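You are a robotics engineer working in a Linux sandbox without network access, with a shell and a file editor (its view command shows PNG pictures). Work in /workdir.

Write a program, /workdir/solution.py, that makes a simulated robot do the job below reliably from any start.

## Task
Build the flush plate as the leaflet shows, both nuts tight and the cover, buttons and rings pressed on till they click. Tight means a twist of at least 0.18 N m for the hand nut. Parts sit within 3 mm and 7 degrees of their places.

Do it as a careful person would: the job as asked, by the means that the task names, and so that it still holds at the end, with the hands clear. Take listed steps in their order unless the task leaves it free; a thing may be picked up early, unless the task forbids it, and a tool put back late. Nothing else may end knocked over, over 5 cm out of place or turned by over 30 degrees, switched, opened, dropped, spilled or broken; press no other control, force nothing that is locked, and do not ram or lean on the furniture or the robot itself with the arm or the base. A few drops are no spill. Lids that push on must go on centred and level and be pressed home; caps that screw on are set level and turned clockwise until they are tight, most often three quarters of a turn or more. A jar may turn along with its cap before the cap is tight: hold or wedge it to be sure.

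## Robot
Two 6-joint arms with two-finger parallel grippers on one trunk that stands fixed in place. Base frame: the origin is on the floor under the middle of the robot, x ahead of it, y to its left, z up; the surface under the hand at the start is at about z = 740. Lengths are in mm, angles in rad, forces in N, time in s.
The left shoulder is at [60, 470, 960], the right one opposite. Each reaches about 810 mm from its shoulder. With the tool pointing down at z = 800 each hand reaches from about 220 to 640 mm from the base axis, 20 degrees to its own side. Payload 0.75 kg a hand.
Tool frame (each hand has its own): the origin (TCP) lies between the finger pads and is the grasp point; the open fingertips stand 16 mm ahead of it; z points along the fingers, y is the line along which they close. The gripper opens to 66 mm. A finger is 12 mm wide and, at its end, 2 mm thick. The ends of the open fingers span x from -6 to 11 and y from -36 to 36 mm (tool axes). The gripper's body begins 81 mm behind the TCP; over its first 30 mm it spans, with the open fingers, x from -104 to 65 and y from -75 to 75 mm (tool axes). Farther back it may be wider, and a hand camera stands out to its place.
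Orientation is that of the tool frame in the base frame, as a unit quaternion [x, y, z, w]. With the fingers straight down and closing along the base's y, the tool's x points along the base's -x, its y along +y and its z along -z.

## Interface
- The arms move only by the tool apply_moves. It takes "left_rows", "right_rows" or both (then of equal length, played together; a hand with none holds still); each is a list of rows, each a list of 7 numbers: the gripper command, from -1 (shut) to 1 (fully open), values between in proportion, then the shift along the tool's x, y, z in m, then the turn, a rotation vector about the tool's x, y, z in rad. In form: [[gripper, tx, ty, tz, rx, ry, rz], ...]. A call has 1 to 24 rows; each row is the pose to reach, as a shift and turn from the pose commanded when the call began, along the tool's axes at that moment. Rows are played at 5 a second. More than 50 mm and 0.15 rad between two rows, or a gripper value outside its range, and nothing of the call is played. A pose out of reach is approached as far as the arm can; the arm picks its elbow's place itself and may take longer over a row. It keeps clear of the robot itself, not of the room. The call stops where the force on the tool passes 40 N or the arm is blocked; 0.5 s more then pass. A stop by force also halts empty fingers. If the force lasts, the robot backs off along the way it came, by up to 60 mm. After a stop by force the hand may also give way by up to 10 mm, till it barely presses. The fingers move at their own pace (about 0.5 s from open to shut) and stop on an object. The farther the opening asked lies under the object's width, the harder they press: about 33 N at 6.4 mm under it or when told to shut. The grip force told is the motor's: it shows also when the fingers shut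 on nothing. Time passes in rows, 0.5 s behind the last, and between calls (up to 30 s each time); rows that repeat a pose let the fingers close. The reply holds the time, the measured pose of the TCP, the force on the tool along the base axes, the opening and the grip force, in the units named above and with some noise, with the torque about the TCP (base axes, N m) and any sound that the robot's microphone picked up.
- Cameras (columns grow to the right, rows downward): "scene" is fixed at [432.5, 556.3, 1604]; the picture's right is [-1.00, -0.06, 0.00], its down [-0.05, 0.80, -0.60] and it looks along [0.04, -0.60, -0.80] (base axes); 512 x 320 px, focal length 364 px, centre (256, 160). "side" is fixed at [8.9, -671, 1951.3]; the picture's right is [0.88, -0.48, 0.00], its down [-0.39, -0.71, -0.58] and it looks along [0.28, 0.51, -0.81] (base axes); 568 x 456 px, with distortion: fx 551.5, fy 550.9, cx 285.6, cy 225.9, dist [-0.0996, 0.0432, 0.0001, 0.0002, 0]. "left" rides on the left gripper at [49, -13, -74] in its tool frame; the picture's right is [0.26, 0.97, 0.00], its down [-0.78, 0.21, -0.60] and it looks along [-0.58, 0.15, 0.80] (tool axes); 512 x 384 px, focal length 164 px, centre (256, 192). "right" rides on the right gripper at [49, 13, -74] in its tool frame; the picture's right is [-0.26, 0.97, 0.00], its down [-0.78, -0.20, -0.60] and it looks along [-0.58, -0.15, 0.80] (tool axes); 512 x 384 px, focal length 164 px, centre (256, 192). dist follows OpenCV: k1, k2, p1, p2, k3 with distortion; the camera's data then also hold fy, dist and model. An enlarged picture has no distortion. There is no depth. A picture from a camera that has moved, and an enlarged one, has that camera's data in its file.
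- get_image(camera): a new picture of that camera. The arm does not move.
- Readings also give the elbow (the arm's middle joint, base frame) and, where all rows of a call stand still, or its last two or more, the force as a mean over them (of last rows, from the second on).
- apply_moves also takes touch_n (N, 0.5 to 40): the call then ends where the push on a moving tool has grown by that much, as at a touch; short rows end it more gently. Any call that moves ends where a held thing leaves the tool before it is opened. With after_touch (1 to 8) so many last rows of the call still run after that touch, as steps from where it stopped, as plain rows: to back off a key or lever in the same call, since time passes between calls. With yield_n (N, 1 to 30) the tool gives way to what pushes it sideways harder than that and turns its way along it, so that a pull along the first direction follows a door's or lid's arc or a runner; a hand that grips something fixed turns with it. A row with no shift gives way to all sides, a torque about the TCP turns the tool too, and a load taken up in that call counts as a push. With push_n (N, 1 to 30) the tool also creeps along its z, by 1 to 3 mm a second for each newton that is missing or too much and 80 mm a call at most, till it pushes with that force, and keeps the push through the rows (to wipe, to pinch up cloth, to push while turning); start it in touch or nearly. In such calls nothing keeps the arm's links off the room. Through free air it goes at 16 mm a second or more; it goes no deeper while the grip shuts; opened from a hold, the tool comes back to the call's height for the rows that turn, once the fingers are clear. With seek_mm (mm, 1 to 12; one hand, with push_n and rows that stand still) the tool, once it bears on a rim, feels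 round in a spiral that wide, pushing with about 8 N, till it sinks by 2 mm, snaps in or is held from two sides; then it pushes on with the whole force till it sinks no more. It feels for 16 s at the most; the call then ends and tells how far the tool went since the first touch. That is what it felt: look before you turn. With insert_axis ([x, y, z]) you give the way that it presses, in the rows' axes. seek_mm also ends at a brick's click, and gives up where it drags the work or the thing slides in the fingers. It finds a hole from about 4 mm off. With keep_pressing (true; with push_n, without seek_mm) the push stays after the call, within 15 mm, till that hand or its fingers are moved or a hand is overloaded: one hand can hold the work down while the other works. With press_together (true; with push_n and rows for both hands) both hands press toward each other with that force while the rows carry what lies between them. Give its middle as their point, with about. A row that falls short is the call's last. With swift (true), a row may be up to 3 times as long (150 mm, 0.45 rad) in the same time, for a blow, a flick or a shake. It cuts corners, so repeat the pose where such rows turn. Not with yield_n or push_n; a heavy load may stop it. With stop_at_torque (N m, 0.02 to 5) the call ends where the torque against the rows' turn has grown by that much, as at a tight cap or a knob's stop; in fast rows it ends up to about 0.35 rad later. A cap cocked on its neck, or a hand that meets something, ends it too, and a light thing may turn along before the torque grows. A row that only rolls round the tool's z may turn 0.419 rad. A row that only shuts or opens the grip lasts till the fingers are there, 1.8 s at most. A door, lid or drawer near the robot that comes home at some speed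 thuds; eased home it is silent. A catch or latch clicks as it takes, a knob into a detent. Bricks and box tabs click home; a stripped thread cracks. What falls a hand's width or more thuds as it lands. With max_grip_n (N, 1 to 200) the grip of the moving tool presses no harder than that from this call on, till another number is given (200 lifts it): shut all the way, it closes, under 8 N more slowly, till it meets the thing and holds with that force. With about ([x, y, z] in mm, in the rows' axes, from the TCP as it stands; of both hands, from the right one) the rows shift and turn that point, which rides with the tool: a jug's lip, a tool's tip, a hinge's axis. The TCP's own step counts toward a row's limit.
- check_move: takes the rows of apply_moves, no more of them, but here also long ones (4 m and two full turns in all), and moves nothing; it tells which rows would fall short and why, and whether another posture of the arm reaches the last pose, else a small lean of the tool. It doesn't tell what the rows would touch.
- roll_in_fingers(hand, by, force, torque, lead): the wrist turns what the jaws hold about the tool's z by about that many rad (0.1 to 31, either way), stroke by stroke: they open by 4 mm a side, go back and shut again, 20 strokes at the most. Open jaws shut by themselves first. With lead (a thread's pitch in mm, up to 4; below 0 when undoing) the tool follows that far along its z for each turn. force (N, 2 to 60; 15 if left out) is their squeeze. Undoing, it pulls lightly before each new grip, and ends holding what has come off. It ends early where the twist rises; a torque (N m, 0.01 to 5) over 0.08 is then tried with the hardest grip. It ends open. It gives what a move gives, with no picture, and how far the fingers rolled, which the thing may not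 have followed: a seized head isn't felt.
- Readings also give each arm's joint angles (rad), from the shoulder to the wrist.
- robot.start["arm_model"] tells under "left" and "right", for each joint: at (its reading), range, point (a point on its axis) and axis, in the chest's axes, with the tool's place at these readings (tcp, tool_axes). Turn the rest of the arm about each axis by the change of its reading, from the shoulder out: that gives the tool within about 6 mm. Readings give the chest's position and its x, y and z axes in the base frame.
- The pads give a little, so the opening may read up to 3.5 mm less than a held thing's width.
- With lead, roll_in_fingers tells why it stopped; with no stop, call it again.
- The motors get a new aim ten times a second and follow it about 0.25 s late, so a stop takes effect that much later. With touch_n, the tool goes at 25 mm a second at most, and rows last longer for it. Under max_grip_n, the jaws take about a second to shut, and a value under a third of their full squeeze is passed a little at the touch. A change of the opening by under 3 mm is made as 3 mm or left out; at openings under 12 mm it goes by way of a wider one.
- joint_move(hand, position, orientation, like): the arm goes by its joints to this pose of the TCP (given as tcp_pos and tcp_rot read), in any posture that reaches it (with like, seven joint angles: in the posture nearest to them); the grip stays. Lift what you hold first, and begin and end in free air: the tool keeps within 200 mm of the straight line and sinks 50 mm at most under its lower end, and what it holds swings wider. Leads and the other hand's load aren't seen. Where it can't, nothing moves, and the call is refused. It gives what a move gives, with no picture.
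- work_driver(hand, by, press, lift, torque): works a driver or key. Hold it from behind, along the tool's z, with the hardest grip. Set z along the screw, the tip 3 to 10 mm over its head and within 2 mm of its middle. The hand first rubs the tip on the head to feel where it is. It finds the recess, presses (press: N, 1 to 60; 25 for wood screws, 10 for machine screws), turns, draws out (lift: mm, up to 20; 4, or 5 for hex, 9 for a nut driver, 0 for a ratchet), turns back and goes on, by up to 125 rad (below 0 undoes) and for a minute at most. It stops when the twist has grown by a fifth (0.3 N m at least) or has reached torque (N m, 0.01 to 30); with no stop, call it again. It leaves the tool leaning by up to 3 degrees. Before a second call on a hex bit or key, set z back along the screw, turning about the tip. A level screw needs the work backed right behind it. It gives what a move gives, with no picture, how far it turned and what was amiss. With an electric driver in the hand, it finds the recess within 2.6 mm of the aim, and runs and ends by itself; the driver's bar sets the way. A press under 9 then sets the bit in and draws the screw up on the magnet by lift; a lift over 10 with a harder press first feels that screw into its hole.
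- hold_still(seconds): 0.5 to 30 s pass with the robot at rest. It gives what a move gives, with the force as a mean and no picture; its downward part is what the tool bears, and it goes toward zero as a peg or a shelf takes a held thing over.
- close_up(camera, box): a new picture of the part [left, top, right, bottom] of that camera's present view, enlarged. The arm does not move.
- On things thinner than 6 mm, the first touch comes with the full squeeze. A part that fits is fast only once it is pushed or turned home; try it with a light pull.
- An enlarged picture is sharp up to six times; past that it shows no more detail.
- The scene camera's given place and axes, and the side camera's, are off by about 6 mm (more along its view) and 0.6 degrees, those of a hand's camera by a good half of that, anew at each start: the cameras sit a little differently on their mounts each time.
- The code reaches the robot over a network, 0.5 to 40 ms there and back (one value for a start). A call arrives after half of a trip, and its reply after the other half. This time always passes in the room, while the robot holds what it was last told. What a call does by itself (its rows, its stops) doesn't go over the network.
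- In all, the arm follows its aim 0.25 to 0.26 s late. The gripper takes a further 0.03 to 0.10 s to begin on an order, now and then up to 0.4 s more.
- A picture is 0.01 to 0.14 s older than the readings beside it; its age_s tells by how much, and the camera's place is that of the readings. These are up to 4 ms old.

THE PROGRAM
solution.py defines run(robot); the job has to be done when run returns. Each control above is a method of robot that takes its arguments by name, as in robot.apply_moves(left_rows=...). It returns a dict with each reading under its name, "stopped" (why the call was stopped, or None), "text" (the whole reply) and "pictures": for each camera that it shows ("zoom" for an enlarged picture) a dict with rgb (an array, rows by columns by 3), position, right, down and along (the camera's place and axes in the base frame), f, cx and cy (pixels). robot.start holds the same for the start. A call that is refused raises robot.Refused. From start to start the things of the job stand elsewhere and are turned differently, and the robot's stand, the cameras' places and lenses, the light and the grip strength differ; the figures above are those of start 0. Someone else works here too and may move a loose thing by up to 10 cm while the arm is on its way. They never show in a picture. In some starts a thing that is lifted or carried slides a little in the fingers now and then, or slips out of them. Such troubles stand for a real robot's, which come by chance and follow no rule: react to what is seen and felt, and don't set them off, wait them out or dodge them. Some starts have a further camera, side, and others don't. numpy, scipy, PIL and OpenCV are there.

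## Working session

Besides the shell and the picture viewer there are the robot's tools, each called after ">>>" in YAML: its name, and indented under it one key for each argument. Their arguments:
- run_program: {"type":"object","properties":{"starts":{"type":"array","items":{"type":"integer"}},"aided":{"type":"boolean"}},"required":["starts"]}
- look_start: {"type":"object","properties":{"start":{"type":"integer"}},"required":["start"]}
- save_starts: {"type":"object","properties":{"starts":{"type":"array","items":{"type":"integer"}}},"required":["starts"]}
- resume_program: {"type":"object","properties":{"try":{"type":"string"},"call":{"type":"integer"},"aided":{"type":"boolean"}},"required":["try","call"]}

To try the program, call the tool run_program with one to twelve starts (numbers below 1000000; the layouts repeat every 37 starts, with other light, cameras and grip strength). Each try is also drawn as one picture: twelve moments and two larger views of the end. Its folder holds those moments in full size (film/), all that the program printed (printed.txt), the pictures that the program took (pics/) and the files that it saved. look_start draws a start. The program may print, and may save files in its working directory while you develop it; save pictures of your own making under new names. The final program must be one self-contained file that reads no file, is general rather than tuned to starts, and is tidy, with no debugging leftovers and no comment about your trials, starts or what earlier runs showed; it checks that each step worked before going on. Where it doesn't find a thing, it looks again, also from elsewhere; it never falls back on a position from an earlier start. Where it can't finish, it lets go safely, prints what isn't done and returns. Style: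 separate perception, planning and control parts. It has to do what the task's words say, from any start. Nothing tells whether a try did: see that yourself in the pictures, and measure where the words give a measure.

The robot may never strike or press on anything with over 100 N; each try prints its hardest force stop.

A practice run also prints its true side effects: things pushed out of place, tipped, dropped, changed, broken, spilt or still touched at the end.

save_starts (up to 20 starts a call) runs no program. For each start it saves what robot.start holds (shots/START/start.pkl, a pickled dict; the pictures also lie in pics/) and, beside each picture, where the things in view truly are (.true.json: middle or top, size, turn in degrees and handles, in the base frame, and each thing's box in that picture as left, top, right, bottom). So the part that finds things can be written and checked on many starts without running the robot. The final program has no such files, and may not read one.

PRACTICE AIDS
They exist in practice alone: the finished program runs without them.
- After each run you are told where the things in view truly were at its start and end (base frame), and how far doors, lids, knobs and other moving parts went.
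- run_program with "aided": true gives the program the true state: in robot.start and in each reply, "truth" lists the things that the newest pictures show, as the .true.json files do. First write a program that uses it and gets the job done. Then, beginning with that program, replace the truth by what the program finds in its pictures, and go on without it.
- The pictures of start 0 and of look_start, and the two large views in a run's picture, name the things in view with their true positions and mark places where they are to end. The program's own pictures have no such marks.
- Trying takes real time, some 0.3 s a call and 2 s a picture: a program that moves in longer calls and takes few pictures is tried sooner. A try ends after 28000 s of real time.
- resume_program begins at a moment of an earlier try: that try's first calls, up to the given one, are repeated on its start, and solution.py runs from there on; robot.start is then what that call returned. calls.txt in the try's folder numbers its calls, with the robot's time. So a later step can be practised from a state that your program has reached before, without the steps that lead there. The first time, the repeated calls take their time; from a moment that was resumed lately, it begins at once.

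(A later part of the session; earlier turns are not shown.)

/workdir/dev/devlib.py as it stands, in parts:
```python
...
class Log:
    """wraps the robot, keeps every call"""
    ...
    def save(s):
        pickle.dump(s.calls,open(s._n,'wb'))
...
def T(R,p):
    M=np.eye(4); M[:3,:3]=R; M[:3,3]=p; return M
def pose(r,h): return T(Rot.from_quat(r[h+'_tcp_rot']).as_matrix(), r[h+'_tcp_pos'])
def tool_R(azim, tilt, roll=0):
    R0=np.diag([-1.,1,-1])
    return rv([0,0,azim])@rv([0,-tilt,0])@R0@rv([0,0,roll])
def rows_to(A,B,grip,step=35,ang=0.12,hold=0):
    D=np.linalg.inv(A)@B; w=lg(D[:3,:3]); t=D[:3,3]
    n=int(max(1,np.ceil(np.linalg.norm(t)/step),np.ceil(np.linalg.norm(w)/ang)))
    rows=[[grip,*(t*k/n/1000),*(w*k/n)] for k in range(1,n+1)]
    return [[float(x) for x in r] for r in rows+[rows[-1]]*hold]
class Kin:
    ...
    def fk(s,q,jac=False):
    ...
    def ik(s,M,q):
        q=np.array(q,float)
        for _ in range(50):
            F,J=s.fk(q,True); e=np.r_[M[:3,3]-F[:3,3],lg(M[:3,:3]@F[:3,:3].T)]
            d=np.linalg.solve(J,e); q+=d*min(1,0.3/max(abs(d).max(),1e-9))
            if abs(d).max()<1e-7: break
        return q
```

>>> run_program:
  starts: [2]
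  aided: true

```text
start 2: the program ran to its end; ended at 39 s after 56 calls; force stops 0; side effects: none; picture: runs/004_start2/film.png
truly, at the start (base frame, mm): cross brace middle [557.0, 305.0, 764.0], turned -90.0 degrees; red push rod middle [402.0, 263.0, 766.0], turned 59.0 degrees; return spring middle [451.0, 286.0, 756.0], turned 155.0 degrees; blue push rod middle [290.0, 172.0, 766.0], turned 70.0 degrees; return spring middle [270.0, 229.0, 756.0], turned -177.0 degrees; hand nut middle [314.0, 58.0, 757.0], turned 149.0 degrees; large flush button middle [291.0, -56.0, 761.0], turned 25.0 degrees; hand nut middle [465.0, 336.0, 757.0], turned -150.0 degrees; small flush button middle [322.0, -158.0, 761.0], turned -90.0 degrees; cover plate middle [446.0, -169.0, 767.0], turned -90.0 degrees; large trim ring middle [467.0, 230.0, 754.0], turned -90.0 degrees; small trim ring middle [281.0, -255.0, 754.0], turned -47.0 degrees; flush plate leaflet middle [584.0, -5.0, 897.0], turned -90.0 degrees; back plate middle [422.0, 65.0, 769.0], turned -90.0 degrees; flush plate board middle [452.0, 55.0, 749.0], turned -90.0 degrees; guest soap middle [335.0, -330.0, 751.0], turned -90.0 degrees
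truly, at the end (base frame, mm): cross brace middle [557.0, 305.0, 764.0], turned -90.0 degrees; red push rod middle [402.0, 263.0, 766.0], turned 59.0 degrees; return spring middle [451.0, 286.0, 756.0], turned 155.0 degrees; blue push rod middle [290.0, 172.0, 766.0], turned 70.0 degrees; return spring middle [270.0, 229.0, 756.0], turned -177.0 degrees; hand nut middle [314.0, 58.0, 757.0], turned 149.0 degrees; large flush button middle [291.0, -56.0, 761.0], turned 25.0 degrees; hand nut middle [465.0, 336.0, 757.0], turned -150.0 degrees; small flush button middle [322.0, -158.0, 761.0], turned -90.0 degrees; cover plate middle [446.0, -169.0, 767.0], turned -90.0 degrees; large trim ring middle [467.0, 230.0, 754.0], turned -90.0 degrees; small trim ring middle [281.0, -255.0, 754.0], turned -47.0 degrees; back plate middle [422.0, 65.0, 769.0], turned -90.0 degrees; flush plate board middle [452.0, 55.0, 749.0], turned -90.0 degrees; flush plate leaflet middle [584.0, -5.0, 897.0], turned -90.0 degrees; guest soap middle [335.0, -330.0, 751.0], turned -90.0 degrees
0.13 0.19] dq mrad [-2.28  1.78  2.27 -3.07  1.3   2.82] fk [-0.39 -0.43  0.01] F [-2.2, 3.3, -1.3] []
ax2 1 t 27.8 rt 0.2 None dp [ 0.4  1.9 -2.7] dr [0.29 0.13 0.19] dq mrad [-2.13  3.5   2.59 -3.15 -0.74  3.01] fk [-0.39 -0.33 -0.09] F [-3.1, 2.1, -0.7] []
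ax2 1 t 28.6 rt 0.2 None dp [ 0.1  2.3 -3.8] dr [0.29 0.13 0.19] dq mrad [-2.23  3.87  6.13 -3.1  -4.65  2.89] fk [-0.47 -0.31 -0.19] F [-3.3, 3.2, -2.3] []
ax2 2 t 29.3 rt 0.2 None dp [-1.   3.4 -6.1] dr [0.71 0.46 0.14] dq mrad [-1.96  7.21  6.52 -3.53  0.88  2.39] fk [-0.5  -0.15 -0.49] F [-4.1, 4.7, -2.9] []
ax2 2 t 30.1 rt 0.2 None dp [-1.4  3.8 -8. ] dr [0.76 0.56 0.13] dq mrad [-2.23  9.46  9.24 -2.16 -2.3   1.23] fk [-0.02 -0.63 -0.13] F [-2.6, 2.1, -3.2] []
ax2 4 t 30.8 rt 0.2 None dp [ -2.2   4.6 -12.3] dr [1.15 0.88 0.14] dq mrad [-1.94 17.06  9.67 -2.87 -1.51  1.96] fk [-0.2  -0.34  0.66] F [-0.5, -0.1, -6.0] []
ax2 -1 t 31.6 rt 0.2 None dp [ -2.1   4.4 -10.9] dr [1.1  0.78 0.15] dq mrad [-1.48 14.6   9.23 -4.31 -0.41  3.35] fk [-0.3  -0.14  0.26] F [1.0, -0.8, -4.7] []
ax2 -1 t 32.3 rt 0.2 None dp [-2.1  4.4 -9.6] dr [1.1  0.78 0.15] dq mrad [-1.48 12.48  8.11 -4.31  2.83  3.35] fk [-0.07 -0.39  0.29] F [0.6, -0.4, -3.3] []
ax2 -1 t 33.0 rt 0.2 None dp [-1.8  4.1 -8.3] dr [0.95 0.72 0.14] dq mrad [-1.95 10.44  7.5  -2.58  2.87  1.78] fk [-0.12 -0.37  0.12] F [0.1, 0.0, -2.0] []
ax2 -1 t 33.8 rt 0.2 None dp [-1.7  3.9 -7.1] dr [0.95 0.72 0.14] dq mrad [-1.82  9.1   5.33 -2.64  6.37  1.94] fk [-0.22 -0.17 -0.08] F [-0.9, 1.6, -1.3] []
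ax2 -2 t 34.5 rt 0.2 None dp [-0.8  3.  -4.5] dr [0.7  0.44 0.1 ] dq mrad [-1.77  5.65  3.29 -3.41  5.36  1.66] fk [-0.49  0.02 -0.36] F [1.3, -2.2, -0.6] []
ax2 -2 t 35.3 rt 0.2 None dp [-0.3  2.4 -2.3] dr [0.51 0.28 0.09] dq mrad [-1.79  2.35  1.99 -3.11  5.56  1.46] fk [-0.36 -0.08 -0.23] F [1.6, -1.4, 0.0] []
ax2 -4 t 36.0 rt 0.2 None dp [1.2 1.  2.3] dr [ 0.09 -0.05  0.15] dq mrad [-2.26 -3.42 -2.76 -2.57  6.82  1.67] fk [-0.48 -0.22 -0.09] F [-1.6, 1.5, 2.5] []
0.29285335540771484 taken
0.2509322166442871 2.56 times; it has an f, cx and cy of its own dict_keys(['stopped', 'text', '2.56 times; it has an f, cx and cy of its own', 'truth', 'pictures'])
grip t 37.6 rt 0.3 None dp [1.2 1.  2.2] dr [ 0.09 -0.05  0.15] dq mrad [-2.26 -3.25 -2.68 -2.57  6.57  1.67] fk [-0.48 -0.22  0.01] F [-0.9, 1.7, 1.9] []
grip t 39.2 rt 0.3 None dp [1.1 1.  2. ] dr [ 0.09 -0.05  0.15] dq mrad [-2.11 -3.12 -2.16 -2.65  5.92  1.88] fk [-0.38 -0.22  0.21] F [-1.2, 0.6, 1.8] []
```

```bash
cd /workdir/runs/004_start2; cat printed.txt | cut -c1-190; ls pics; python3 -c "
from PIL import Image
import glob
f=sorted(glob.glob('pics/*.png'))[4:]
print(f)
W=Image.new('RGB',(512*3,384*3))
for i,n in enumerate(f): W.paste(Image.open(n),((i%3)*512,(i//3)*384))
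W.save('/tmp/a.png')"
```

```text
a t 2.2 rt 0.5 None dp [0.3 0.8 6.7] dr [-0.22 -0.4   0.26] dq mrad [  0.18 -13.92  -0.17  -5.96   6.6    7.73] fk [0.13 0.18 0.22] F [0.6, -1.7, 3.0] []
clock: 2.2
left_tcp_pos: [400.3, 90.8, 906.7]
left_tcp_rot: [0.4, 0.899, -0.071, 0.163]
left_force: [0.6, -1.7, 3.0]
left_ft_torque: [0.21, 0.02, -0.02]
left_finger_gap: 65.9
left_grip_force: 0.1
left_joint angles: [0.841, 0.377, 0.0, 1.616, -0.007, 0.791, 0.007]
left_elbow: [171.1, 346.1, 1216.9]
right_tcp_pos: [340.1, -91.2, 1032.3]
right_tcp_rot: [-0.002, 1.0, -0.007, -0.006]
right_force: [-0.2, -0.1, -0.4]
right_ft_torque: [0.21, 0.02, 0.03]
right_finger_gap: 65.9
right_grip_force: 0.1
right_joint angles: [0.934, 0.415, 0.0, 1.084, 0.002, 1.662, 0.929]
right_elbow: [165.0, -329.0, 1210.0]
left joints allow a turn about the tool's z of: [2.967, -2.967]
chest position: [0.0, -0.1, 960.0]
chest axes: [[1.0, 0.0, 0.0], [0.0, 1.0, 0.0], [0.0, 0.0, 1.0]]
same t 2.9 rt 0.2 None dp [0.3 0.7 6.3] dr [-0.26 -0.51  0.27] dq mrad [  0.7  -14.     1.88  -7.38   2.84   9.08] fk [ 0.16 -0.19  0.76] F [0.7, -1.5, 4.3] []
same t 3.7 rt 0.2 None dp [0.3 0.7 6.1] dr [-0.22 -0.4   0.26] dq mrad [  0.33 -12.89   0.36  -6.05   5.04   7.94] fk [-0.32  0.36 -0.74] F [0.9, -1.9, 3.3] []
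b t 4.6 rt 0.2 None dp [-2.9  4.5  1.7] dr [0.46 0.18 0.1 ] dq mrad [ -0.32 -14.78  18.27  -5.16   4.61   4.29] fk [-0.18 -0.1  -0.31] F [-7.1, 7.2, 1.4] []
ax0 1 t 5.5 rt 0.2 None dp [-2.5  3.1  1.7] dr [0.26 0.   0.05] dq mrad [  0.88 -13.03  16.33  -5.3    0.08   4.75] fk [-0.11 -0.34  0.43] F [-8.2, 7.4, 1.6] []
ax0 1 t 6.2 rt 0.2 None dp [-2.2  2.8  1.4] dr [ 0.28 -0.01 -0.05] dq mrad [  0.68 -11.24  14.21  -4.71   0.55   2.31] fk [-0.52 -0.42 -0.12] F [-7.2, 7.8, 0.5] []
ax0 1 t 7.0 rt 0.2 None dp [-2.   1.7  1. ] dr [ 0.28 -0.01 -0.05] dq mrad [ 1.91 -7.79  9.47 -5.35  1.83  3.95] fk [ 0.43 -0.09  0.95] F [-7.8, 8.4, 0.7] []
ax0 1 t 7.7 rt 0.2 None dp [-1.2  1.3  1.8] dr [ 0.06 -0.16  0.05] dq mrad [ 1.26 -8.68  9.23 -5.17 -1.58  5.03] fk [ 0.57 -0.21  0.21] F [-8.3, 7.6, 1.1] []
ax0 2 t 8.5 rt 0.2 None dp [-1.4  1.5  1.2] dr [ 0.06 -0.16  0.05] dq mrad [ 1.27 -8.53 11.28 -5.15 -3.8   5.01] fk [-0.43 -0.06  0.03] F [-7.8, 8.7, 0.6] []
ax0 2 t 9.2 rt 0.2 None dp [-1.3  1.1  1. ] dr [ 0.13 -0.06 -0.06] dq mrad [ 1.21 -6.28  7.45 -3.41 -0.28  1.96] fk [-0.37  0.01 -0.09] F [-8.2, 7.1, 1.2] []
ax0 4 t 10.0 rt 0.2 None dp [-1.2  1.8  1.4] dr [ 0.13 -0.06 -0.06] dq mrad [ 0.04 -8.31  9.67 -2.78 -0.49  0.37] fk [-0.22 -0.23 -0.18] F [-8.6, 7.9, 0.8] []
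ax0 -1 t 10.7 rt 0.2 None dp [-0.1  1.7  1.5] dr [ 0.13 -0.06 -0.06] dq mrad [-1.49 -6.02  5.08 -2.    1.82 -1.64] fk [-0.21 -0.26 -0.3 ] F [-7.2, 7.0, 1.4] []
ax0 -1 t 11.4 rt 0.2 None dp [1.  1.6 1.5] dr [ 0.13 -0.06 -0.06] dq mrad [-3.03 -3.56  0.58 -1.22  3.88 -3.66] fk [-0.31 -0.16 -0.3 ] F [-5.5, 4.9, 1.4] []
ax0 -1 t 12.2 rt 0.2 None dp [2.  1.6 1.5] dr [ 0.13 -0.06 -0.06] dq mrad [-4.56 -1.54 -3.12 -0.44  5.58 -5.68] fk [-0.31 -0.16 -0.3 ] F [-0.1, -0.2, 2.2] []
ax0 -1 t 12.9 rt 0.2 None dp [2.9 1.6 1.4] dr [ 0.11 -0.05  0.04] dq mrad [-5.81  0.36 -6.21 -0.27  6.61 -5.19] fk [-0.21 -0.16 -0.2 ] F [2.0, -1.7, 1.2] []
ax0 -2 t 13.7 rt 0.2 None dp [3.1 0.2 0.8] dr [0.14 0.06 0.14] dq mrad [ -4.36   5.53 -13.82  -0.32  10.72  -1.84] fk [ 0.18  0.34 -0.13] F [5.4, -5.4, 0.7] []
ax0 -2 t 14.4 rt 0.2 None dp [ 2.4  0.7 -1.6] dr [0.31 0.12 0.09] dq mrad [ -3.66   8.34 -10.58  -1.93   7.72  -1.15] fk [ 0.03  0.1  -0.16] F [5.9, -5.7, -0.4] []
ax0 -4 t 15.2 rt 0.2 None dp [ 2.3  1.4 -5.5] dr [0.7  0.44 0.1 ] dq mrad [ -4.36  17.04 -13.77  -2.13  11.02  -1.73] fk [ 0.11  0.36 -0.37] F [6.4, -7.3, -0.6] []
ax1 1 t 15.9 rt 0.2 None dp [ 0.8  1.8 -7.6] dr [0.76 0.56 0.13] dq mrad [-2.86 17.77 -7.5  -1.92  6.13  0.47] fk [ 0.52  0.17 -0.28] F [7.5, -9.2, -2.2] []
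ax1 1 t 16.6 rt 0.2 None dp [ 0.3  1.2 -8.4] dr [0.91 0.62 0.14] dq mrad [ -0.81  20.63 -10.28  -4.55   8.66   4.24] fk [ 0.31  0.55 -0.16] F [8.4, -9.5, -3.2] []
ax1 1 t 17.4 rt 0.2 None dp [-0.1  0.9 -9.3] dr [ 0.96  0.7  -0.01] dq mrad [ -0.28  22.78 -11.13  -2.97   8.98   1.07] fk [ 0.28  0.33 -0.1 ] F [8.7, -10.4, -3.2] []
ax1 1 t 18.1 rt 0.2 None dp [-0.5  0.2 -9.7] dr [ 0.96  0.7  -0.01] dq mrad [  1.35  24.21 -12.17  -3.84   8.58   3.26] fk [ 0.47  0.26 -0.21] F [9.4, -9.8, -3.5] []
ax1 2 t 18.9 rt 0.2 None dp [ -0.4   0.6 -10.4] dr [ 0.96  0.7  -0.01] dq mrad [  0.65  24.79 -10.39  -3.6    6.22   2.42] fk [-0.18  0.08 -0.05] F [8.4, -9.8, -3.8] []
ax1 2 t 19.6 rt 0.2 None dp [-0.5  0.3 -9.6] dr [0.92 0.61 0.04] dq mrad [  1.64  23.21 -10.09  -5.67   5.98   5.63] fk [ 0.01  0.29 -0.47] F [8.4, -10.6, -4.3] []
ax1 4 t 20.4 rt 0.2 None dp [ 0.1 -0.5 -8.6] dr [ 0.92  0.6  -0.01] dq mrad [  1.85  24.18 -15.51  -5.81  10.1    5.14] fk [-0.12  0.35  0.02] F [9.1, -10.4, -4.1] []
ax1 -1 t 21.1 rt 0.2 None dp [ 0.4  0.3 -8.4] dr [ 0.92  0.6  -0.01] dq mrad [  0.21  22.73 -13.67  -4.91   9.72   2.89] fk [-0.16  0.27 -0.05] F [7.4, -9.0, -3.5] []
ax1 -1 t 21.9 rt 0.2 None dp [ 0.4  1.3 -8.3] dr [ 0.77  0.54 -0.02] dq mrad [-1.68 19.34 -7.22 -2.23  4.08 -0.81] fk [-0.16  0.27 -0.15] F [5.9, -5.5, -4.0] []
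ax1 -1 t 22.6 rt 0.2 None dp [ 0.3  2.3 -8.2] dr [0.76 0.56 0.13] dq mrad [-2.78 16.93 -3.25 -2.3   2.7   0.8 ] fk [-0.06  0.27 -0.25] F [3.0, -3.0, -3.4] []
ax1 -1 t 23.3 rt 0.2 None dp [-0.1  3.2 -8. ] dr [0.76 0.56 0.13] dq mrad [-3.45 13.89  1.51 -1.9   0.99 -0.14] fk [-0.06  0.01 -0.45] F [1.9, -1.2, -4.1] []
ax1 -2 t 24.1 rt 0.2 None dp [-0.7  3.8 -7.4] dr [0.7  0.71 0.11] dq mrad [-4.47 10.79  4.52  2.77  2.11 -4.26] fk [-0.03  0.45 -0.54] F [-3.5, 3.3, -2.5] []
ax1 -2 t 24.8 rt 0.2 None dp [ 0.2  3.8 -4.8] dr [0.55 0.39 0.09] dq mrad [-4.92  5.5   5.5  -0.41  0.69 -3.41] fk [-0.01 -0.14 -0.44] F [-4.6, 5.1, -1.7] []
ax1 -4 t 25.6 rt 0.2 None dp [ 0.4  2.  -0.1] dr [0.14 0.06 0.14] dq mrad [-2.75 -2.35  4.04 -1.08  0.75  0.22] fk [-0.53 -0.66 -0.07] F [-6.7, 7.9, -0.2] []
ax2 1 t 26.3 rt 0.2 None dp [ 0.4  2.  -0.9] dr [0.29 0.13 0.19] dq mrad [-2.28  0.27  1.57 -3.08  3.51  2.82] fk [-0.84  0.07 -0.54] F [-5.0, 6.7, -0.5] []
ax2 1 t 27.1 rt 0.2 None dp [ 0.4  2.  -1.8] dr [0.29 0.13 0.19] dq mrad [-2.28  1.78  2.27 -3.07  1.3   2.82] fk [-0.39 -0.43  0.01] F [-2.2, 3.3, -1.3] []
ax2 1 t 27.8 rt 0.2 None dp [ 0.4  1.9 -2.7] dr [0.29 0.13 0.19] dq mrad [-2.13  3.5   2.59 -3.15 -0.74  3.01] fk [-0.39 -0.33 -0.09] F [-3.1, 2.1, -0.7] []
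ax2 1 t 28.6 rt 0.2 None dp [ 0.1  2.3 -3.8] dr [0.29 0.13 0.19] dq mrad [-2.23  3.87  6.13 -3.1  -4.65  2.89] fk [-0.47 -0.31 -0.19] F [-3.3, 3.2, -2.3] []
ax2 2 t 29.3 rt 0.2 None dp [-1.   3.4 -6.1] dr [0.71 0.46 0.14] dq mrad [-1.96  7.21  6.52 -3.53  0.88  2.39] fk [-0.5  -0.15 -0.49] F [-4.1, 4.7, -2.9] []
ax2 2 t 30.1 rt 0.2 None dp [-1.4  3.8 -8. ] dr [0.76 0.56 0.13] dq mrad [-2.23  9.46  9.24 -2.16 -2.3   1.23] fk [-0.02 -0.63 -0.13] F [-2.6, 2.1, -3.2] []
ax2 4 t 30.8 rt 0.2 None dp [ -2.2   4.6 -12.3] dr [1.15 0.88 0.14] dq mrad [-1.94 17.06  9.67 -2.87 -1.51  1.96] fk [-0.2  -0.34  0.66] F [-0.5, -0.1, -6.0] []
ax2 -1 t 31.6 rt 0.2 None dp [ -2.1   4.4 -10.9] dr [1.1  0.78 0.15] dq mrad [-1.48 14.6   9.23 -4.31 -0.41  3.35] fk [-0.3  -0.14  0.26] F [1.0, -0.8, -4.7] []
ax2 -1 t 32.3 rt 0.2 None dp [-2.1  4.4 -9.6] dr [1.1  0.78 0.15] dq mrad [-1.48 12.48  8.11 -4.31  2.83  3.35] fk [-0.07 -0.39  0.29] F [0.6, -0.4, -3.3] []
ax2 -1 t 33.0 rt 0.2 None dp [-1.8  4.1 -8.3] dr [0.95 0.72 0.14] dq mrad [-1.95 10.44  7.5  -2.58  2.87  1.78] fk [-0.12 -0.37  0.12] F [0.1, 0.0, -2.0] []
ax2 -1 t 33.8 rt 0.2 None dp [-1.7  3.9 -7.1] dr [0.95 0.72 0.14] dq mrad [-1.82  9.1   5.33 -2.64  6.37  1.94] fk [-0.22 -0.17 -0.08] F [-0.9, 1.6, -1.3] []
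ax2 -2 t 34.5 rt 0.2 None dp [-0.8  3.  -4.5] dr [0.7  0.44 0.1 ] dq mrad [-1.77  5.65  3.29 -3.41  5.36  1.66] fk [-0.49  0.02 -0.36] F [1.3, -2.2, -0.6] []
ax2 -2 t 35.3 rt 0.2 None dp [-0.3  2.4 -2.3] dr [0.51 0.28 0.09] dq mrad [-1.79  2.35  1.99 -3.11  5.56  1.46] fk [-0.36 -0.08 -0.23] F [1.6, -1.4, 0.0] []
ax2 -4 t 36.0 rt 0.2 None dp [1.2 1.  2.3] dr [ 0.09 -0.05  0.15] dq mrad [-2.26 -3.42 -2.76 -2.57  6.82  1.67] fk [-0.48 -0.22 -0.09] F [-1.6, 1.5, 2.5] []
0.29285335540771484 taken
0.2509322166442871 2.56 times; it has an f, cx and cy of its own dict_keys(['stopped', 'text', '2.56 times; it has an f, cx and cy of its own', 'truth', 'pictures'])
grip t 37.6 rt 0.3 None dp [1.2 1.  2.2] dr [ 0.09 -0.05  0.15] dq mrad [-2.26 -3.25 -2.68 -2.57  6.57  1.67] fk [-0.48 -0.22  0.01] F [-0.9, 1.7, 1.9] []
grip t 39.2 rt 0.3 None dp [1.1 1.  2. ] dr [ 0.09 -0.05  0.15] dq mrad [-2.11 -3.12 -2.16 -2.65  5.92  1.88] fk [-0.38 -0.22  0.21] F [-1.2, 0.6, 1.8] []
000_left.json
000_left.png
000_right.json
000_right.png
000_scene.json
000_scene.png
000_side.json
000_side.png
004_left.json
004_left.png
006_left.json
006_left.png
007_scene.json
007_scene.png
056_left.json
056_left.png
057_zoom.json
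057_zoom.png
059_left.json
059_left.png
061_left.json
061_left.png
062_zoom.json
062_zoom.png
['pics/004_left.png', 'pics/006_left.png', 'pics/007_scene.png', 'pics/056_left.png', 'pics/057_zoom.png', 'pics/059_left.png', 'pics/061_left.png', 'pics/062_zoom.png']
```

View /tmp/a.png

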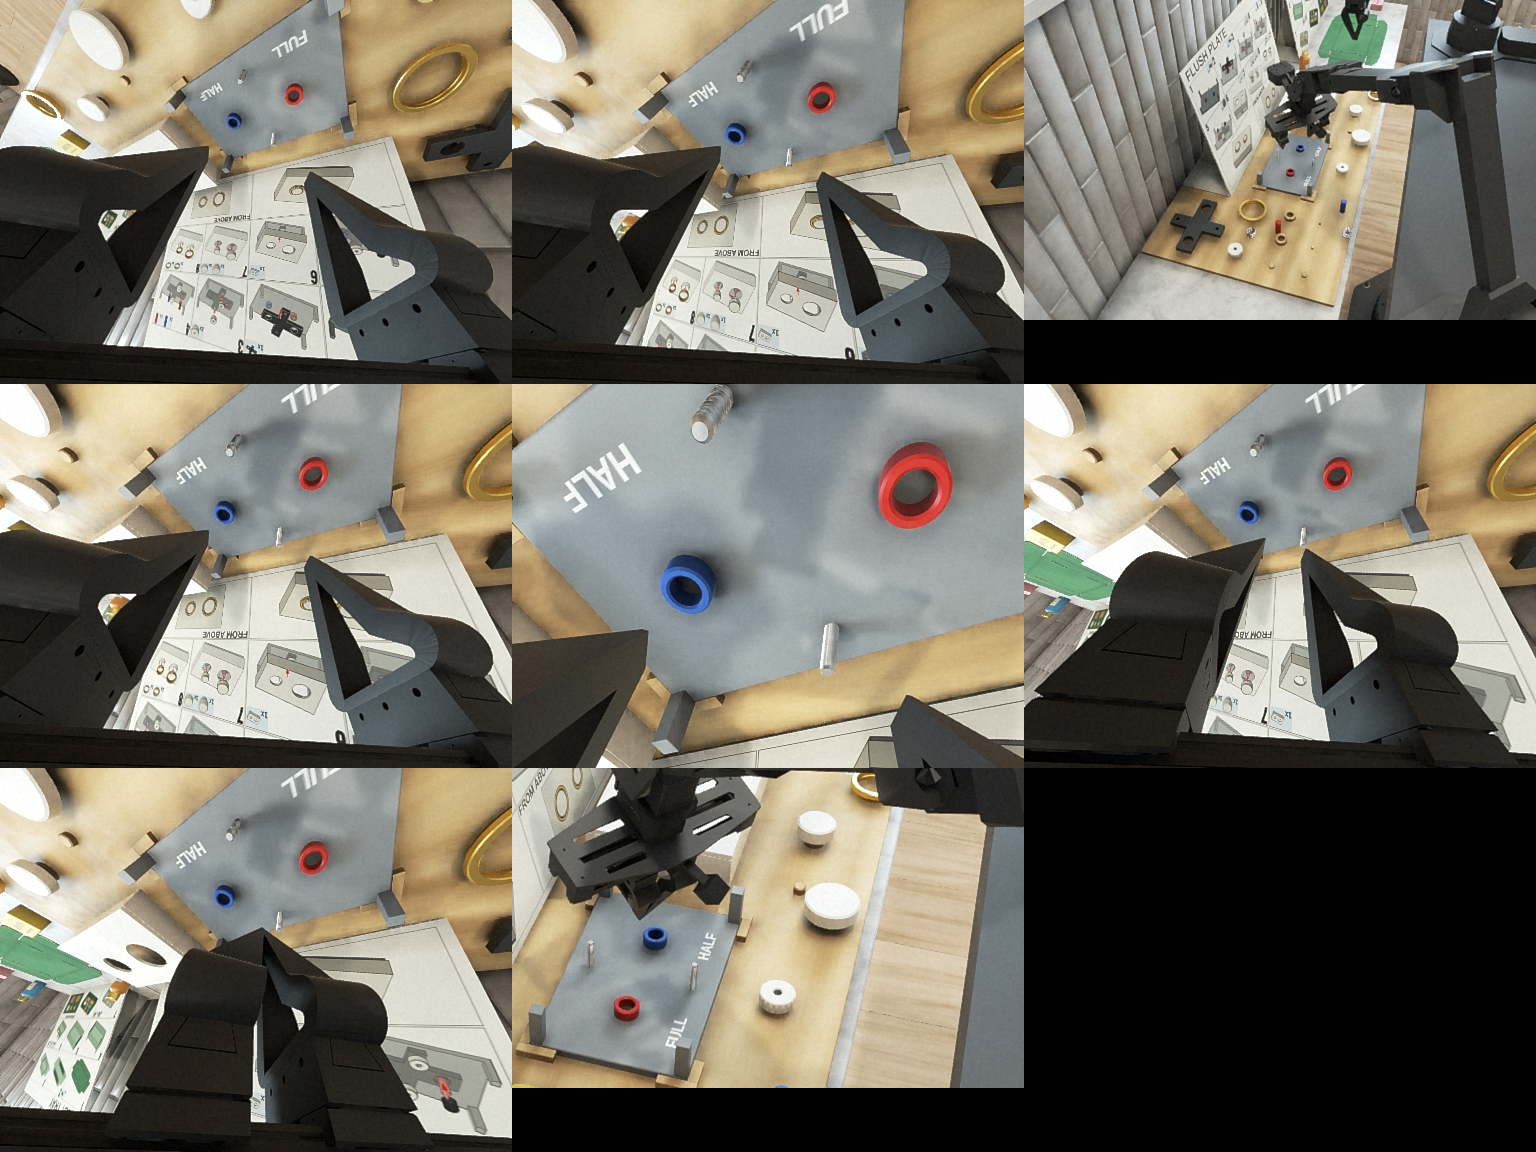

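```bash
cd /workdir; cat > solution.py <<'EOF'
import sys; sys.path.insert(0,'/workdir/dev')
from devlib import *
np.set_printoptions(precision=2,suppress=True,linewidth=200)
def run(robot):
    R=Log(robot)
    bp=[t for t in robot.start['truth'] if t['name']=='back plate'][0]['centre']
    rng=np.random.default_rng(1)
    for h,sy in (('left',470),('right',-470)):
        K=Kin(robot.start,h)
        C=pose(robot.start,h); home=C.copy(); qh=K.q0.copy()
        def go(B,tag='',grip=1,hold=0,**kw):
            nonlocal C
            R.tag=(tag,h,B.copy())
            r=R.apply_moves(**{h+'_rows':rows_to(C,B,grip,hold=hold,**kw)}); C=B
            if r['stopped']: print(tag,r['stopped'])
            return r
        az=np.arctan2(bp[1]-sy,bp[0]-60)
        n=0
        while n<16:
            p=np.array([bp[0]+rng.uniform(-70,10),bp[1]+rng.uniform(-70,70),rng.uniform(840,900)])
            B=T(tool_R(az+rng.uniform(-.5,.5),rng.uniform(0.0,0.7),rng.uniform(-.6,.6)),p)
            w=p-200*B[:3,2]
            if np.linalg.norm(w-[60,sy,960])>590: continue
            n+=1
            go(B,'pose',hold=2)
            R.get_image(camera=h)
            for x in (0,256):
                R.close_up(camera=h,box=[x,0,x+256,192])
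        B=T(tool_R(az,0.5),[bp[0]-30*np.cos(az),bp[1]-30*np.sin(az),880])
        go(B,'mid')
        q=K.ik(B,K.q0)
        for j,st in enumerate([.002,.008,.006,.003,.003,.003]):
            for s in [1]*8+[-1]*16+[1]*12+[-1]*4:
                q[j]+=s*st; go(K.fk(q),'tri%d'%j,hold=1)
        go(T(home[:3,:3],[250,sy*0.8,1000]),'park')
    R.save()
EOF
```

```text
(no output)
```

>>> run_program:
  starts: [0,6]
  aided: true

```text
start 0: the program ran to its end; ended at 539 s after 612 calls; force stops 0; side effects: none; picture: runs/005_start0/film.png
truly, at the start (base frame, mm): cross brace middle [607.0, 205.0, 764.0], turned -90.0 degrees; red push rod middle [332.0, 282.0, 766.0], turned 106.0 degrees; return spring middle [508.0, 207.0, 756.0], turned 100.0 degrees; blue push rod middle [313.0, 41.0, 766.0], turned 135.0 degrees; return spring middle [397.0, 259.0, 756.0], turned -23.0 degrees; hand nut middle [460.0, 227.0, 757.0], turned 3.0 degrees; large flush button middle [347.0, -109.0, 761.0], turned 161.0 degrees; hand nut middle [335.0, 102.0, 757.0], turned -98.0 degrees; small flush button middle [329.0, -274.0, 761.0], turned 102.0 degrees; cover plate middle [496.0, -269.0, 767.0], turned -90.0 degrees; large trim ring middle [517.0, 130.0, 754.0], turned -90.0 degrees; small trim ring middle [363.0, -188.0, 754.0], turned 165.0 degrees; back plate middle [472.0, -35.0, 769.0], turned -90.0 degrees; flush plate leaflet middle [633.0, -105.0, 897.0], turned -90.0 degrees; flush plate board middle [502.0, -45.0, 749.0], turned -90.0 degrees; guest soap middle [385.0, -430.0, 751.0], turned -90.0 degrees
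truly, at the end (base frame, mm): cross brace middle [607.0, 205.0, 764.0], turned -90.0 degrees; red push rod middle [332.0, 282.0, 766.0], turned 106.0 degrees; return spring middle [508.0, 207.0, 756.0], turned 100.0 degrees; blue push rod middle [313.0, 41.0, 766.0], turned 135.0 degrees; return spring middle [397.0, 259.0, 756.0], turned -23.0 degrees; hand nut middle [460.0, 227.0, 757.0], turned 3.0 degrees; large flush button middle [347.0, -109.0, 761.0], turned 161.0 degrees; hand nut middle [335.0, 102.0, 757.0], turned -98.0 degrees; small flush button middle [329.0, -274.0, 761.0], turned 102.0 degrees; cover plate middle [496.0, -269.0, 767.0], turned -90.0 degrees; large trim ring middle [517.0, 130.0, 754.0], turned -90.0 degrees; small trim ring middle [363.0, -188.0, 754.0], turned 165.0 degrees; guest soap middle [385.0, -430.0, 751.0], turned -90.0 degrees; lip balm tin middle [468.0, -430.0, 750.0], turned -90.0 degrees; green guest tray left front ear middle [372.0, -558.0, 741.0], turned to -0.0 degrees (shut 90.0, open 0.0); green guest tray left inner wall middle [448.0, -512.0, 741.0], turned to -0.0 degrees (shut 90.0, open 0.0)
truly, parts that move: green guest tray left front ear turns from 90 (shut) to 0 (open) degrees: -0 at the start, -0 to -0 on the way, -0 at the end; green guest tray left inner wall turns from 90 (shut) to 0 (open) degrees: -0 at the start, -0 to -0 on the way, -0 at the end

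start 6: the program ran to its end; ended at 535 s after 612 calls; force stops 0; side effects: none; picture: runs/005_start6/film.png
truly, at the start (base frame, mm): cross brace middle [607.0, 255.0, 764.0], turned -90.0 degrees; red push rod middle [313.0, 49.0, 766.0], turned 58.0 degrees; return spring middle [385.0, 78.0, 756.0], turned -31.0 degrees; blue push rod middle [352.0, 35.0, 766.0], turned -9.0 degrees; return spring middle [366.0, 282.0, 756.0], turned -24.0 degrees; hand nut middle [517.0, 270.0, 757.0], turned -91.0 degrees; large flush button middle [344.0, -87.0, 761.0], turned -8.0 degrees; hand nut middle [476.0, 256.0, 757.0], turned 4.0 degrees; small flush button middle [320.0, -193.0, 761.0], turned -84.0 degrees; cover plate middle [496.0, -219.0, 767.0], turned -90.0 degrees; large trim ring middle [332.0, 143.0, 754.0], turned 99.0 degrees; small trim ring middle [326.0, -306.0, 754.0], turned 118.0 degrees; back plate middle [472.0, 15.0, 769.0], turned -90.0 degrees; flush plate board middle [502.0, 5.0, 749.0], turned -90.0 degrees; flush plate leaflet middle [634.0, -55.0, 897.0], turned -90.0 degrees; guest soap middle [385.0, -380.0, 751.0], turned -90.0 degrees
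truly, at the end (base frame, mm): cross brace middle [607.0, 255.0, 764.0], turned -90.0 degrees; red push rod middle [313.0, 49.0, 766.0], turned 58.0 degrees; return spring middle [385.0, 78.0, 756.0], turned -31.0 degrees; blue push rod middle [352.0, 35.0, 766.0], turned -9.0 degrees; return spring middle [366.0, 282.0, 756.0], turned -24.0 degrees; hand nut middle [517.0, 270.0, 757.0], turned -91.0 degrees; large flush button middle [344.0, -87.0, 761.0], turned -8.0 degrees; hand nut middle [476.0, 256.0, 757.0], turned 4.0 degrees; small flush button middle [320.0, -193.0, 761.0], turned -84.0 degrees; cover plate middle [496.0, -219.0, 767.0], turned -90.0 degrees; large trim ring middle [332.0, 143.0, 754.0], turned 99.0 degrees; small trim ring middle [326.0, -306.0, 754.0], turned 118.0 degrees; guest soap middle [385.0, -380.0, 751.0], turned -90.0 degrees; green guest tray left front ear middle [372.0, -508.0, 741.0], turned to -0.0 degrees (shut 90.0, open 0.0); lip balm tin middle [468.0, -380.0, 750.0], turned -90.0 degrees; green guest tray left inner wall middle [448.0, -462.0, 741.0], turned to -0.0 degrees (shut 90.0, open 0.0)
truly, parts that move: green guest tray left front ear turns from 90 (shut) to 0 (open) degrees: -0 at the start, -0 to -0 on the way, -0 at the end; green guest tray left inner wall turns from 90 (shut) to 0 (open) degrees: -0 at the start, -0 to -0 on the way, -0 at the end
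```

```bash
cd /workdir; df -h /workdir | tail -1; python3 -c "import matplotlib; print(matplotlib.__version__)"; cat > /tmp/fr.py <<'EOF'
import sys; sys.path.insert(0,'/workdir/dev')
from devlib import *
np.set_printoptions(precision=1,suppress=True,linewidth=200)
for run in ['005_start0','005_start6']:
    L=pickle.load(open(f'runs/{run}/log.pkl','rb')); st=L[0][2]
    for h in ['left','right']:
        K=Kin(st,h)
        rows=[]
        for k,kw,r,tag in L[1:]:
            if k=='apply_moves' and tag[1]==h and tag[0].startswith('tri'):
                q=np.array(r[h+'_joint angles'])[K.k]; qc=K.ik(tag[2],q)
                M,J=K.fk(q,True); tau=J.T@np.r_[np.array(r[h+'_force'])/1000,r[h+'_ft_torque']]
                rows.append((int(tag[0][3]),qc,q,tau))
        for j in range(6):
            a=[(qc[j]-q[j])*1000 for jj,qc,q,t in rows if jj==j]; t=[t[j] for jj,qc,q,t in rows if jj==j]
            c=np.polyfit(np.array(a)/1000,t,1)
            print(run,h,j,'kp %.1f off %.2f res %.2f'%(c[0],c[1],np.std(t-np.polyval(c,np.array(a)/1000))),np.round(a).astype(int) if h=='left' or j<3 else '')
EOF
python3 /tmp/fr.py
```

```text
/dev/vda        252G  1.6G   80G   2% /
005_start0 left 0 kp -47.4 off -0.09 res 0.35 [ 1  2  0  2  2  1  1  1 -1 -3 -5 -5 -2 -4 -2 -2 -3 -3 -3 -3 -4 -4 -6 -6 -4 -2  0  0 -1  1  3  3  1  2  2  2  0 -2 -2 -2]
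005_start0 left 1 kp -78.5 off -0.25 res 0.78 [ -5   3   9   3   4   3   8   9   1  -7 -15 -23 -26 -23 -25 -20 -23 -24 -23 -26 -18 -23 -22 -20 -10  -2   6  14  10  14  12  15   9  11  12  13   5  -3 -11 -19]
005_start0 left 2 kp -288.9 off -2.81 res 1.77 [ -6 -10  -4  -2  -3  -4  -3  -2  -8  -9 -15 -12 -11 -16 -13 -14 -16 -10 -16  -8 -10 -13 -15 -11  -5  -2  -5  -4  -4  -8  -6  -5  -4  -2  -8  -2  -8 -14 -16 -12]
005_start0 left 3 kp -5.8 off -0.04 res 0.08 [  0  -3  -5  -2  -4  -1  -5  -2  -5  -8 -13 -11 -14  -3  -6  -9 -12  -9  -9  -7 -10  -6  -9  -5  -2   1  -3  -5  -2   1  -3   0 -11  -8  -1   2  -1  -4  -7  -3]
005_start0 left 4 kp -108.5 off 0.13 res 0.62 [  3   1   2   9   0   3   7   9   4   1  -4  -3  -6  -9  -7   0  -3  -9   3   0  -3  -4  -7 -10  -7  -4  -1   9   3   6   6   9   2   5   8   2  -3  -2  -5  -1]
005_start0 left 5 kp 1.0 off 0.01 res 0.04 [ 0  3  6 -3  0  3  1  4  1 -2 -5  2 -1  2 -1 -4 -6 -2  2 -1 -2  2 -1 -4 -1  2  5  8  2  5  8 -1  2  5 -2  2 -1 -4  0 -3]
005_start0 right 0 kp -28.8 off -0.07 res 0.30 [ 2  4  2  1  1  1  0  2  0 -1 -1  1 -1 -2  0 -2 -1 -3 -3 -3 -2 -4 -2 -2  0  2  2  4  4  3  3  3  2  0  2  2  0 -2  0 -2]
005_start0 right 1 kp -91.4 off -0.35 res 0.55 [ -3   5   7   5   6   4   5   6  -2 -10 -18 -26 -24 -23 -28 -24 -26 -24 -25 -26 -25 -21 -24 -25 -17  -9  -1   4   7   2   5   8   9   5   7  10   2  -6 -14 -22]
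005_start0 right 2 kp -372.3 off -1.89 res 1.13 [  0  -3  -4  -1  -1  -2  -3   0  -6  -5  -9  -7 -11 -12  -9 -10  -7  -8  -5  -6 -10  -6  -3  -9  -3   3  -1  -1  -2  -1  -2   1   2  -3  -2  -1  -7  -5  -5  -3]
005_start0 right 3 kp -2.0 off 0.01 res 0.07 
005_start0 right 4 kp -84.1 off 0.01 res 0.40 
005_start0 right 5 kp -4.8 off 0.02 res 0.05 
005_start6 left 0 kp -56.5 off 0.00 res 0.34 [ 1  1  1  2  2  2  1  1 -1 -3 -1 -2 -2 -1 -3 -3 -1 -2 -4 -2 -2 -3 -1 -1  1  3  5  3  2  4  4  4  3  5  5  3  1 -1 -1 -1]
005_start6 left 1 kp -81.7 off -0.39 res 0.48 [ -3   5   6   4   7   6   7   8   0  -8 -16 -24 -23 -23 -27 -25 -22 -21 -24 -29 -24 -26 -23 -26 -16  -8   0   4   4   3   4   3   3   2   3   0  -8 -16 -24 -26]
005_start6 left 2 kp -195.5 off 1.35 res 1.40 [11 16 11 14 16 13 18 13 12  6 11  5  2  7  3  5  3  5  8  9  5  2 -2  6  7  6  8  9 13 12  8 12 11 10 13 12  8  5  3  5]
005_start6 left 3 kp -3.8 off -0.04 res 0.07 [  0   3   6  -7  -2   1   4  -2  -5  -1  -4  -2   4   1  -2  -5  -8  -6   0  -3  -8 -11 -11 -14 -11  -8  -8  -5  -2   1   2   5   8   3   6   0  -5   1  -2  -2]
005_start6 left 4 kp -94.0 off -0.48 res 0.46 [ -3   0  -4  -1   4  -4  -1   2  -1  -4  -7 -10 -13   0  -3  -6  -9 -12 -15 -16 -14  -5  -6  -9  -6  -3   1  -3   0  -2   1   4   0   3  -1   2  -1  -4  -7  -6]
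005_start6 left 5 kp -3.7 off -0.01 res 0.04 [ 7  0  3  6  5  8 11 13 10  7  4 -3 -6 -2 -5 -8 -6 -9 -1 -3  3  0 -3  3  6  9  1  4  4  7 10 11 12 15 13 16 13 10  7  4]
005_start6 right 0 kp -37.5 off -0.05 res 0.30 [ 3  5  6  6  4  3  5  3  1 -1 -3 -1 -3 -5 -4 -4 -4 -4 -1 -1  0 -2 -2 -2  0  2  4  2  2  3  3  1  3  2  0  2  0 -2 -2  0]
005_start6 right 1 kp -76.1 off 0.06 res 0.60 [  6  11   3   2   5   8   7   6  -2 -10 -18 -26 -29 -26 -27 -30 -27 -27 -26 -25 -28 -26 -23 -26 -16  -8   0   6   9  10  11   8   8   7   8   7  -1  -9 -17 -25]
005_start6 right 2 kp -214.6 off 0.94 res 1.40 [12 11 14  9  8  6  5  4  1  1  0  2  0  1  5  6  7  3  4  2  6  0  5 -1  6 11 10 14 15 10 14 15 12 15 12 11  5  6  7  3]
005_start6 right 3 kp -10.5 off -0.02 res 0.08 
005_start6 right 4 kp -70.1 off -0.75 res 0.51 
005_start6 right 5 kp -5.2 off -0.00 res 0.04 Traceback (most recent call last):
  File "<string>", line 1, in <module>
    import matplotlib; print(matplotlib.__version__)
    ^^^^^^^^^^^^^^^^^
ModuleNotFoundError: No module named 'matplotlib'
```

```bash
cd /workdir; cat > solution.py <<'EOF'
import sys; sys.path.insert(0,'/workdir/dev')
from devlib import *
np.set_printoptions(precision=2,suppress=True,linewidth=200)
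def run(robot):
    R=Log(robot)
    TR=robot.start['truth']
    for h,sy in (('left',470),('right',-470)):
        K=Kin(robot.start,h)
        C=pose(robot.start,h); home=C.copy()
        def go(B,tag='',grip=1,hold=0,**kw):
            nonlocal C
            R.tag=(tag,h,B.copy())
            r=R.apply_moves(**{h+'_rows':rows_to(C,B,grip,hold=hold,**kw)}); C=B
            if r['stopped']: print(tag,r['stopped'])
            return r
        def zoom(p,size):
            r=R.get_image(camera=h); c=r['pictures'][h]; d=np.array(p)-c['position']; w=d@c['along']
            u=d@c['right']/w*c['f']+c['cx']; v=d@c['down']/w*c['f']+c['cy']
            for t in r['truth']:
                if np.linalg.norm(np.array(t['centre'])-p)<3 and 'box' in t:
                    b=t['box']; u=(b[0]+b[2])/2; v=(b[1]+b[3])/2
            s=max(43,size/w*c['f']); u=np.clip(u,s,512-s); v=np.clip(v,.75*s,384-.75*s)
            R.close_up(camera=h,box=[int(u-s),int(v-.75*s),int(u+s),int(v+.75*s)])
        for g in [1,.6,.2,-.2,-.6,-1]:
            go(T(tool_R(0,0.5),[400,sy*0.5,950]),'fing',grip=g,hold=4)
            R.get_image(camera=h); R.close_up(camera=h,box=[170,110,340,238])
        for t in TR:
            p=np.array(t['centre'])
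            if t['name'] in ('flush plate board','flush plate leaflet','guest soap'): continue
            if (p[1]>-30)!=(h=='left'): continue
            az=np.arctan2(p[1]-sy,p[0]-60)
            for tilt,dz,back in ((0.15,50,0),(0.75,40,60)):
                if t['size'][0]>100: dz+=25
                B=T(tool_R(az,tilt),p+[-back*np.cos(az),-back*np.sin(az),dz+t['size'][2]/2])
                if np.linalg.norm(B[:3,3]-200*B[:3,2]-[60,sy,960])>595: continue
                U=B.copy(); U[2,3]=880; go(U,'up'); go(B,t['name'],hold=2); zoom(p,t['size'][0]*.8); go(U,'up')
        go(T(home[:3,:3],[250,sy*0.8,1000]),'park')
    R.save()
EOF
```

```text
(no output)
```

>>> run_program:
  starts: [2]
  aided: true

```text
start 2: the program ran to its end; ended at 145 s after 168 calls; force stops 1, the hardest at 52 N; side effects: none; picture: runs/006_start2/film.png
truly, at the start (base frame, mm): cross brace middle [557.0, 305.0, 764.0], turned -90.0 degrees; red push rod middle [402.0, 263.0, 766.0], turned 59.0 degrees; return spring middle [451.0, 286.0, 756.0], turned 155.0 degrees; blue push rod middle [290.0, 172.0, 766.0], turned 70.0 degrees; return spring middle [270.0, 229.0, 756.0], turned -177.0 degrees; hand nut middle [314.0, 58.0, 757.0], turned 149.0 degrees; large flush button middle [291.0, -56.0, 761.0], turned 25.0 degrees; hand nut middle [465.0, 336.0, 757.0], turned -150.0 degrees; small flush button middle [322.0, -158.0, 761.0], turned -90.0 degrees; cover plate middle [446.0, -169.0, 767.0], turned -90.0 degrees; large trim ring middle [467.0, 230.0, 754.0], turned -90.0 degrees; small trim ring middle [281.0, -255.0, 754.0], turned -47.0 degrees; flush plate leaflet middle [584.0, -5.0, 897.0], turned -90.0 degrees; back plate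 middle [422.0, 65.0, 769.0], turned -90.0 degrees; flush plate board middle [452.0, 55.0, 749.0], turned -90.0 degrees; guest soap middle [335.0, -330.0, 751.0], turned -90.0 degrees
truly, at the end (base frame, mm): cross brace middle [557.0, 305.0, 764.0], turned -90.0 degrees; red push rod middle [402.0, 263.0, 766.0], turned 59.0 degrees; return spring middle [451.0, 286.0, 756.0], turned 155.0 degrees; blue push rod middle [290.0, 172.0, 766.0], turned 70.0 degrees; return spring middle [270.0, 229.0, 756.0], turned -177.0 degrees; hand nut middle [314.0, 58.0, 757.0], turned 149.0 degrees; large flush button middle [291.0, -56.0, 761.0], turned 25.0 degrees; hand nut middle [465.0, 336.0, 757.0], turned -150.0 degrees; small flush button middle [322.0, -158.0, 761.0], turned -90.0 degrees; cover plate middle [446.0, -169.0, 767.0], turned -90.0 degrees; large trim ring middle [467.0, 230.0, 754.0], turned -90.0 degrees; small trim ring middle [315.0, -214.0, 754.0], turned -46.0 degrees; guest soap middle [335.0, -330.0, 751.0], turned -90.0 degrees; green guest tray left front ear middle [322.0, -458.0, 741.0], turned to -0.0 degrees (shut 90.0, open 0.0); green guest tray left inner wall middle [398.0, -412.0, 741.0], turned to -0.0 degrees (shut 90.0, open 0.0); green guest tray left wall top middle [398.0, -435.0, 741.0], turned to -0.0 degrees (shut 90.0, open 0.0)
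truly, parts that move: green guest tray left inner wall turns from 90 (shut) to 0 (open) degrees: -0 at the start, -0 to -0 on the way, -0 at the end; green guest tray left front ear turns from 90 (shut) to 0 (open) degrees: -0 at the start, -0 to -0 on the way, -0 at the end; green guest tray left wall top turns from 90 (shut) to 0 (open) degrees: -0 at the start, -0 to -0 on the way, -0 at the end
cross brace stopped in row 3 (left hand): the force on the tool passed its limit at 52 N (the readings are from after the stop); the commanded pose is now the measured one
```

```bash
cd /workdir; cat > dev/sheet.py <<'EOF'
import sys, cv2, numpy as np
def sheet(ims,fn,cols=3,w=512,h=384,labels=None):
    rows=(len(ims)+cols-1)//cols
    W=np.zeros((rows*h,cols*w,3),np.uint8)
    for i,m in enumerate(ims):
        m=np.ascontiguousarray(m); s=min(w/m.shape[1],h/m.shape[0])
        if abs(s-1)>1e-3: m=cv2.resize(m,None,fx=s,fy=s,interpolation=cv2.INTER_AREA if s<1 else cv2.INTER_CUBIC)
        m=m[:h,:w].copy()
        if labels: cv2.putText(m,str(labels[i]),(4,16),0,0.5,(255,0,255),1)
        W[(i//cols)*h:(i//cols)*h+m.shape[0],(i%cols)*w:(i%cols)*w+m.shape[1]]=m
    cv2.imwrite(fn,W[...,::-1])
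if __name__=='__main__':
    f=sys.argv[2:]
    sheet([cv2.imread(n)[...,::-1] for n in f],sys.argv[1],labels=[n.split('/')[-1] for n in f])
EOF
python3 - <<'EOF'
import sys,pickle; sys.path.insert(0,'/workdir/dev')
from sheet import *
L=pickle.load(open('/workdir/runs/006_start2/log.pkl','rb'))
Z=[(t[0],r['pictures']['zoom']['rgb']) for k,kw,r,t in L[1:] if k=='close_up' and t[0]!='fing']
print([z[0] for z in Z])
seen={}
S=[]
for n,im in Z:
    seen[n]=seen.get(n,0)+1
    if seen[n]<=2 and n not in('red push rod','small trim ring'): S.append((n,im))
sheet([z[1] for z in S],'/tmp/a.png',cols=4,w=480,h=360,labels=[z[0] for z in S])
EOF
```

```text
['cross brace', 'cross brace', 'red push rod', 'red push rod', 'return spring', 'return spring', 'blue push rod', 'blue push rod', 'return spring', 'return spring', 'hand nut', 'hand nut', 'hand nut', 'hand nut', 'large trim ring', 'large trim ring', 'back plate', 'back plate', 'large flush button', 'large flush button', 'small flush button', 'small flush button', 'cover plate', 'cover plate', 'small trim ring', 'small trim ring']
```

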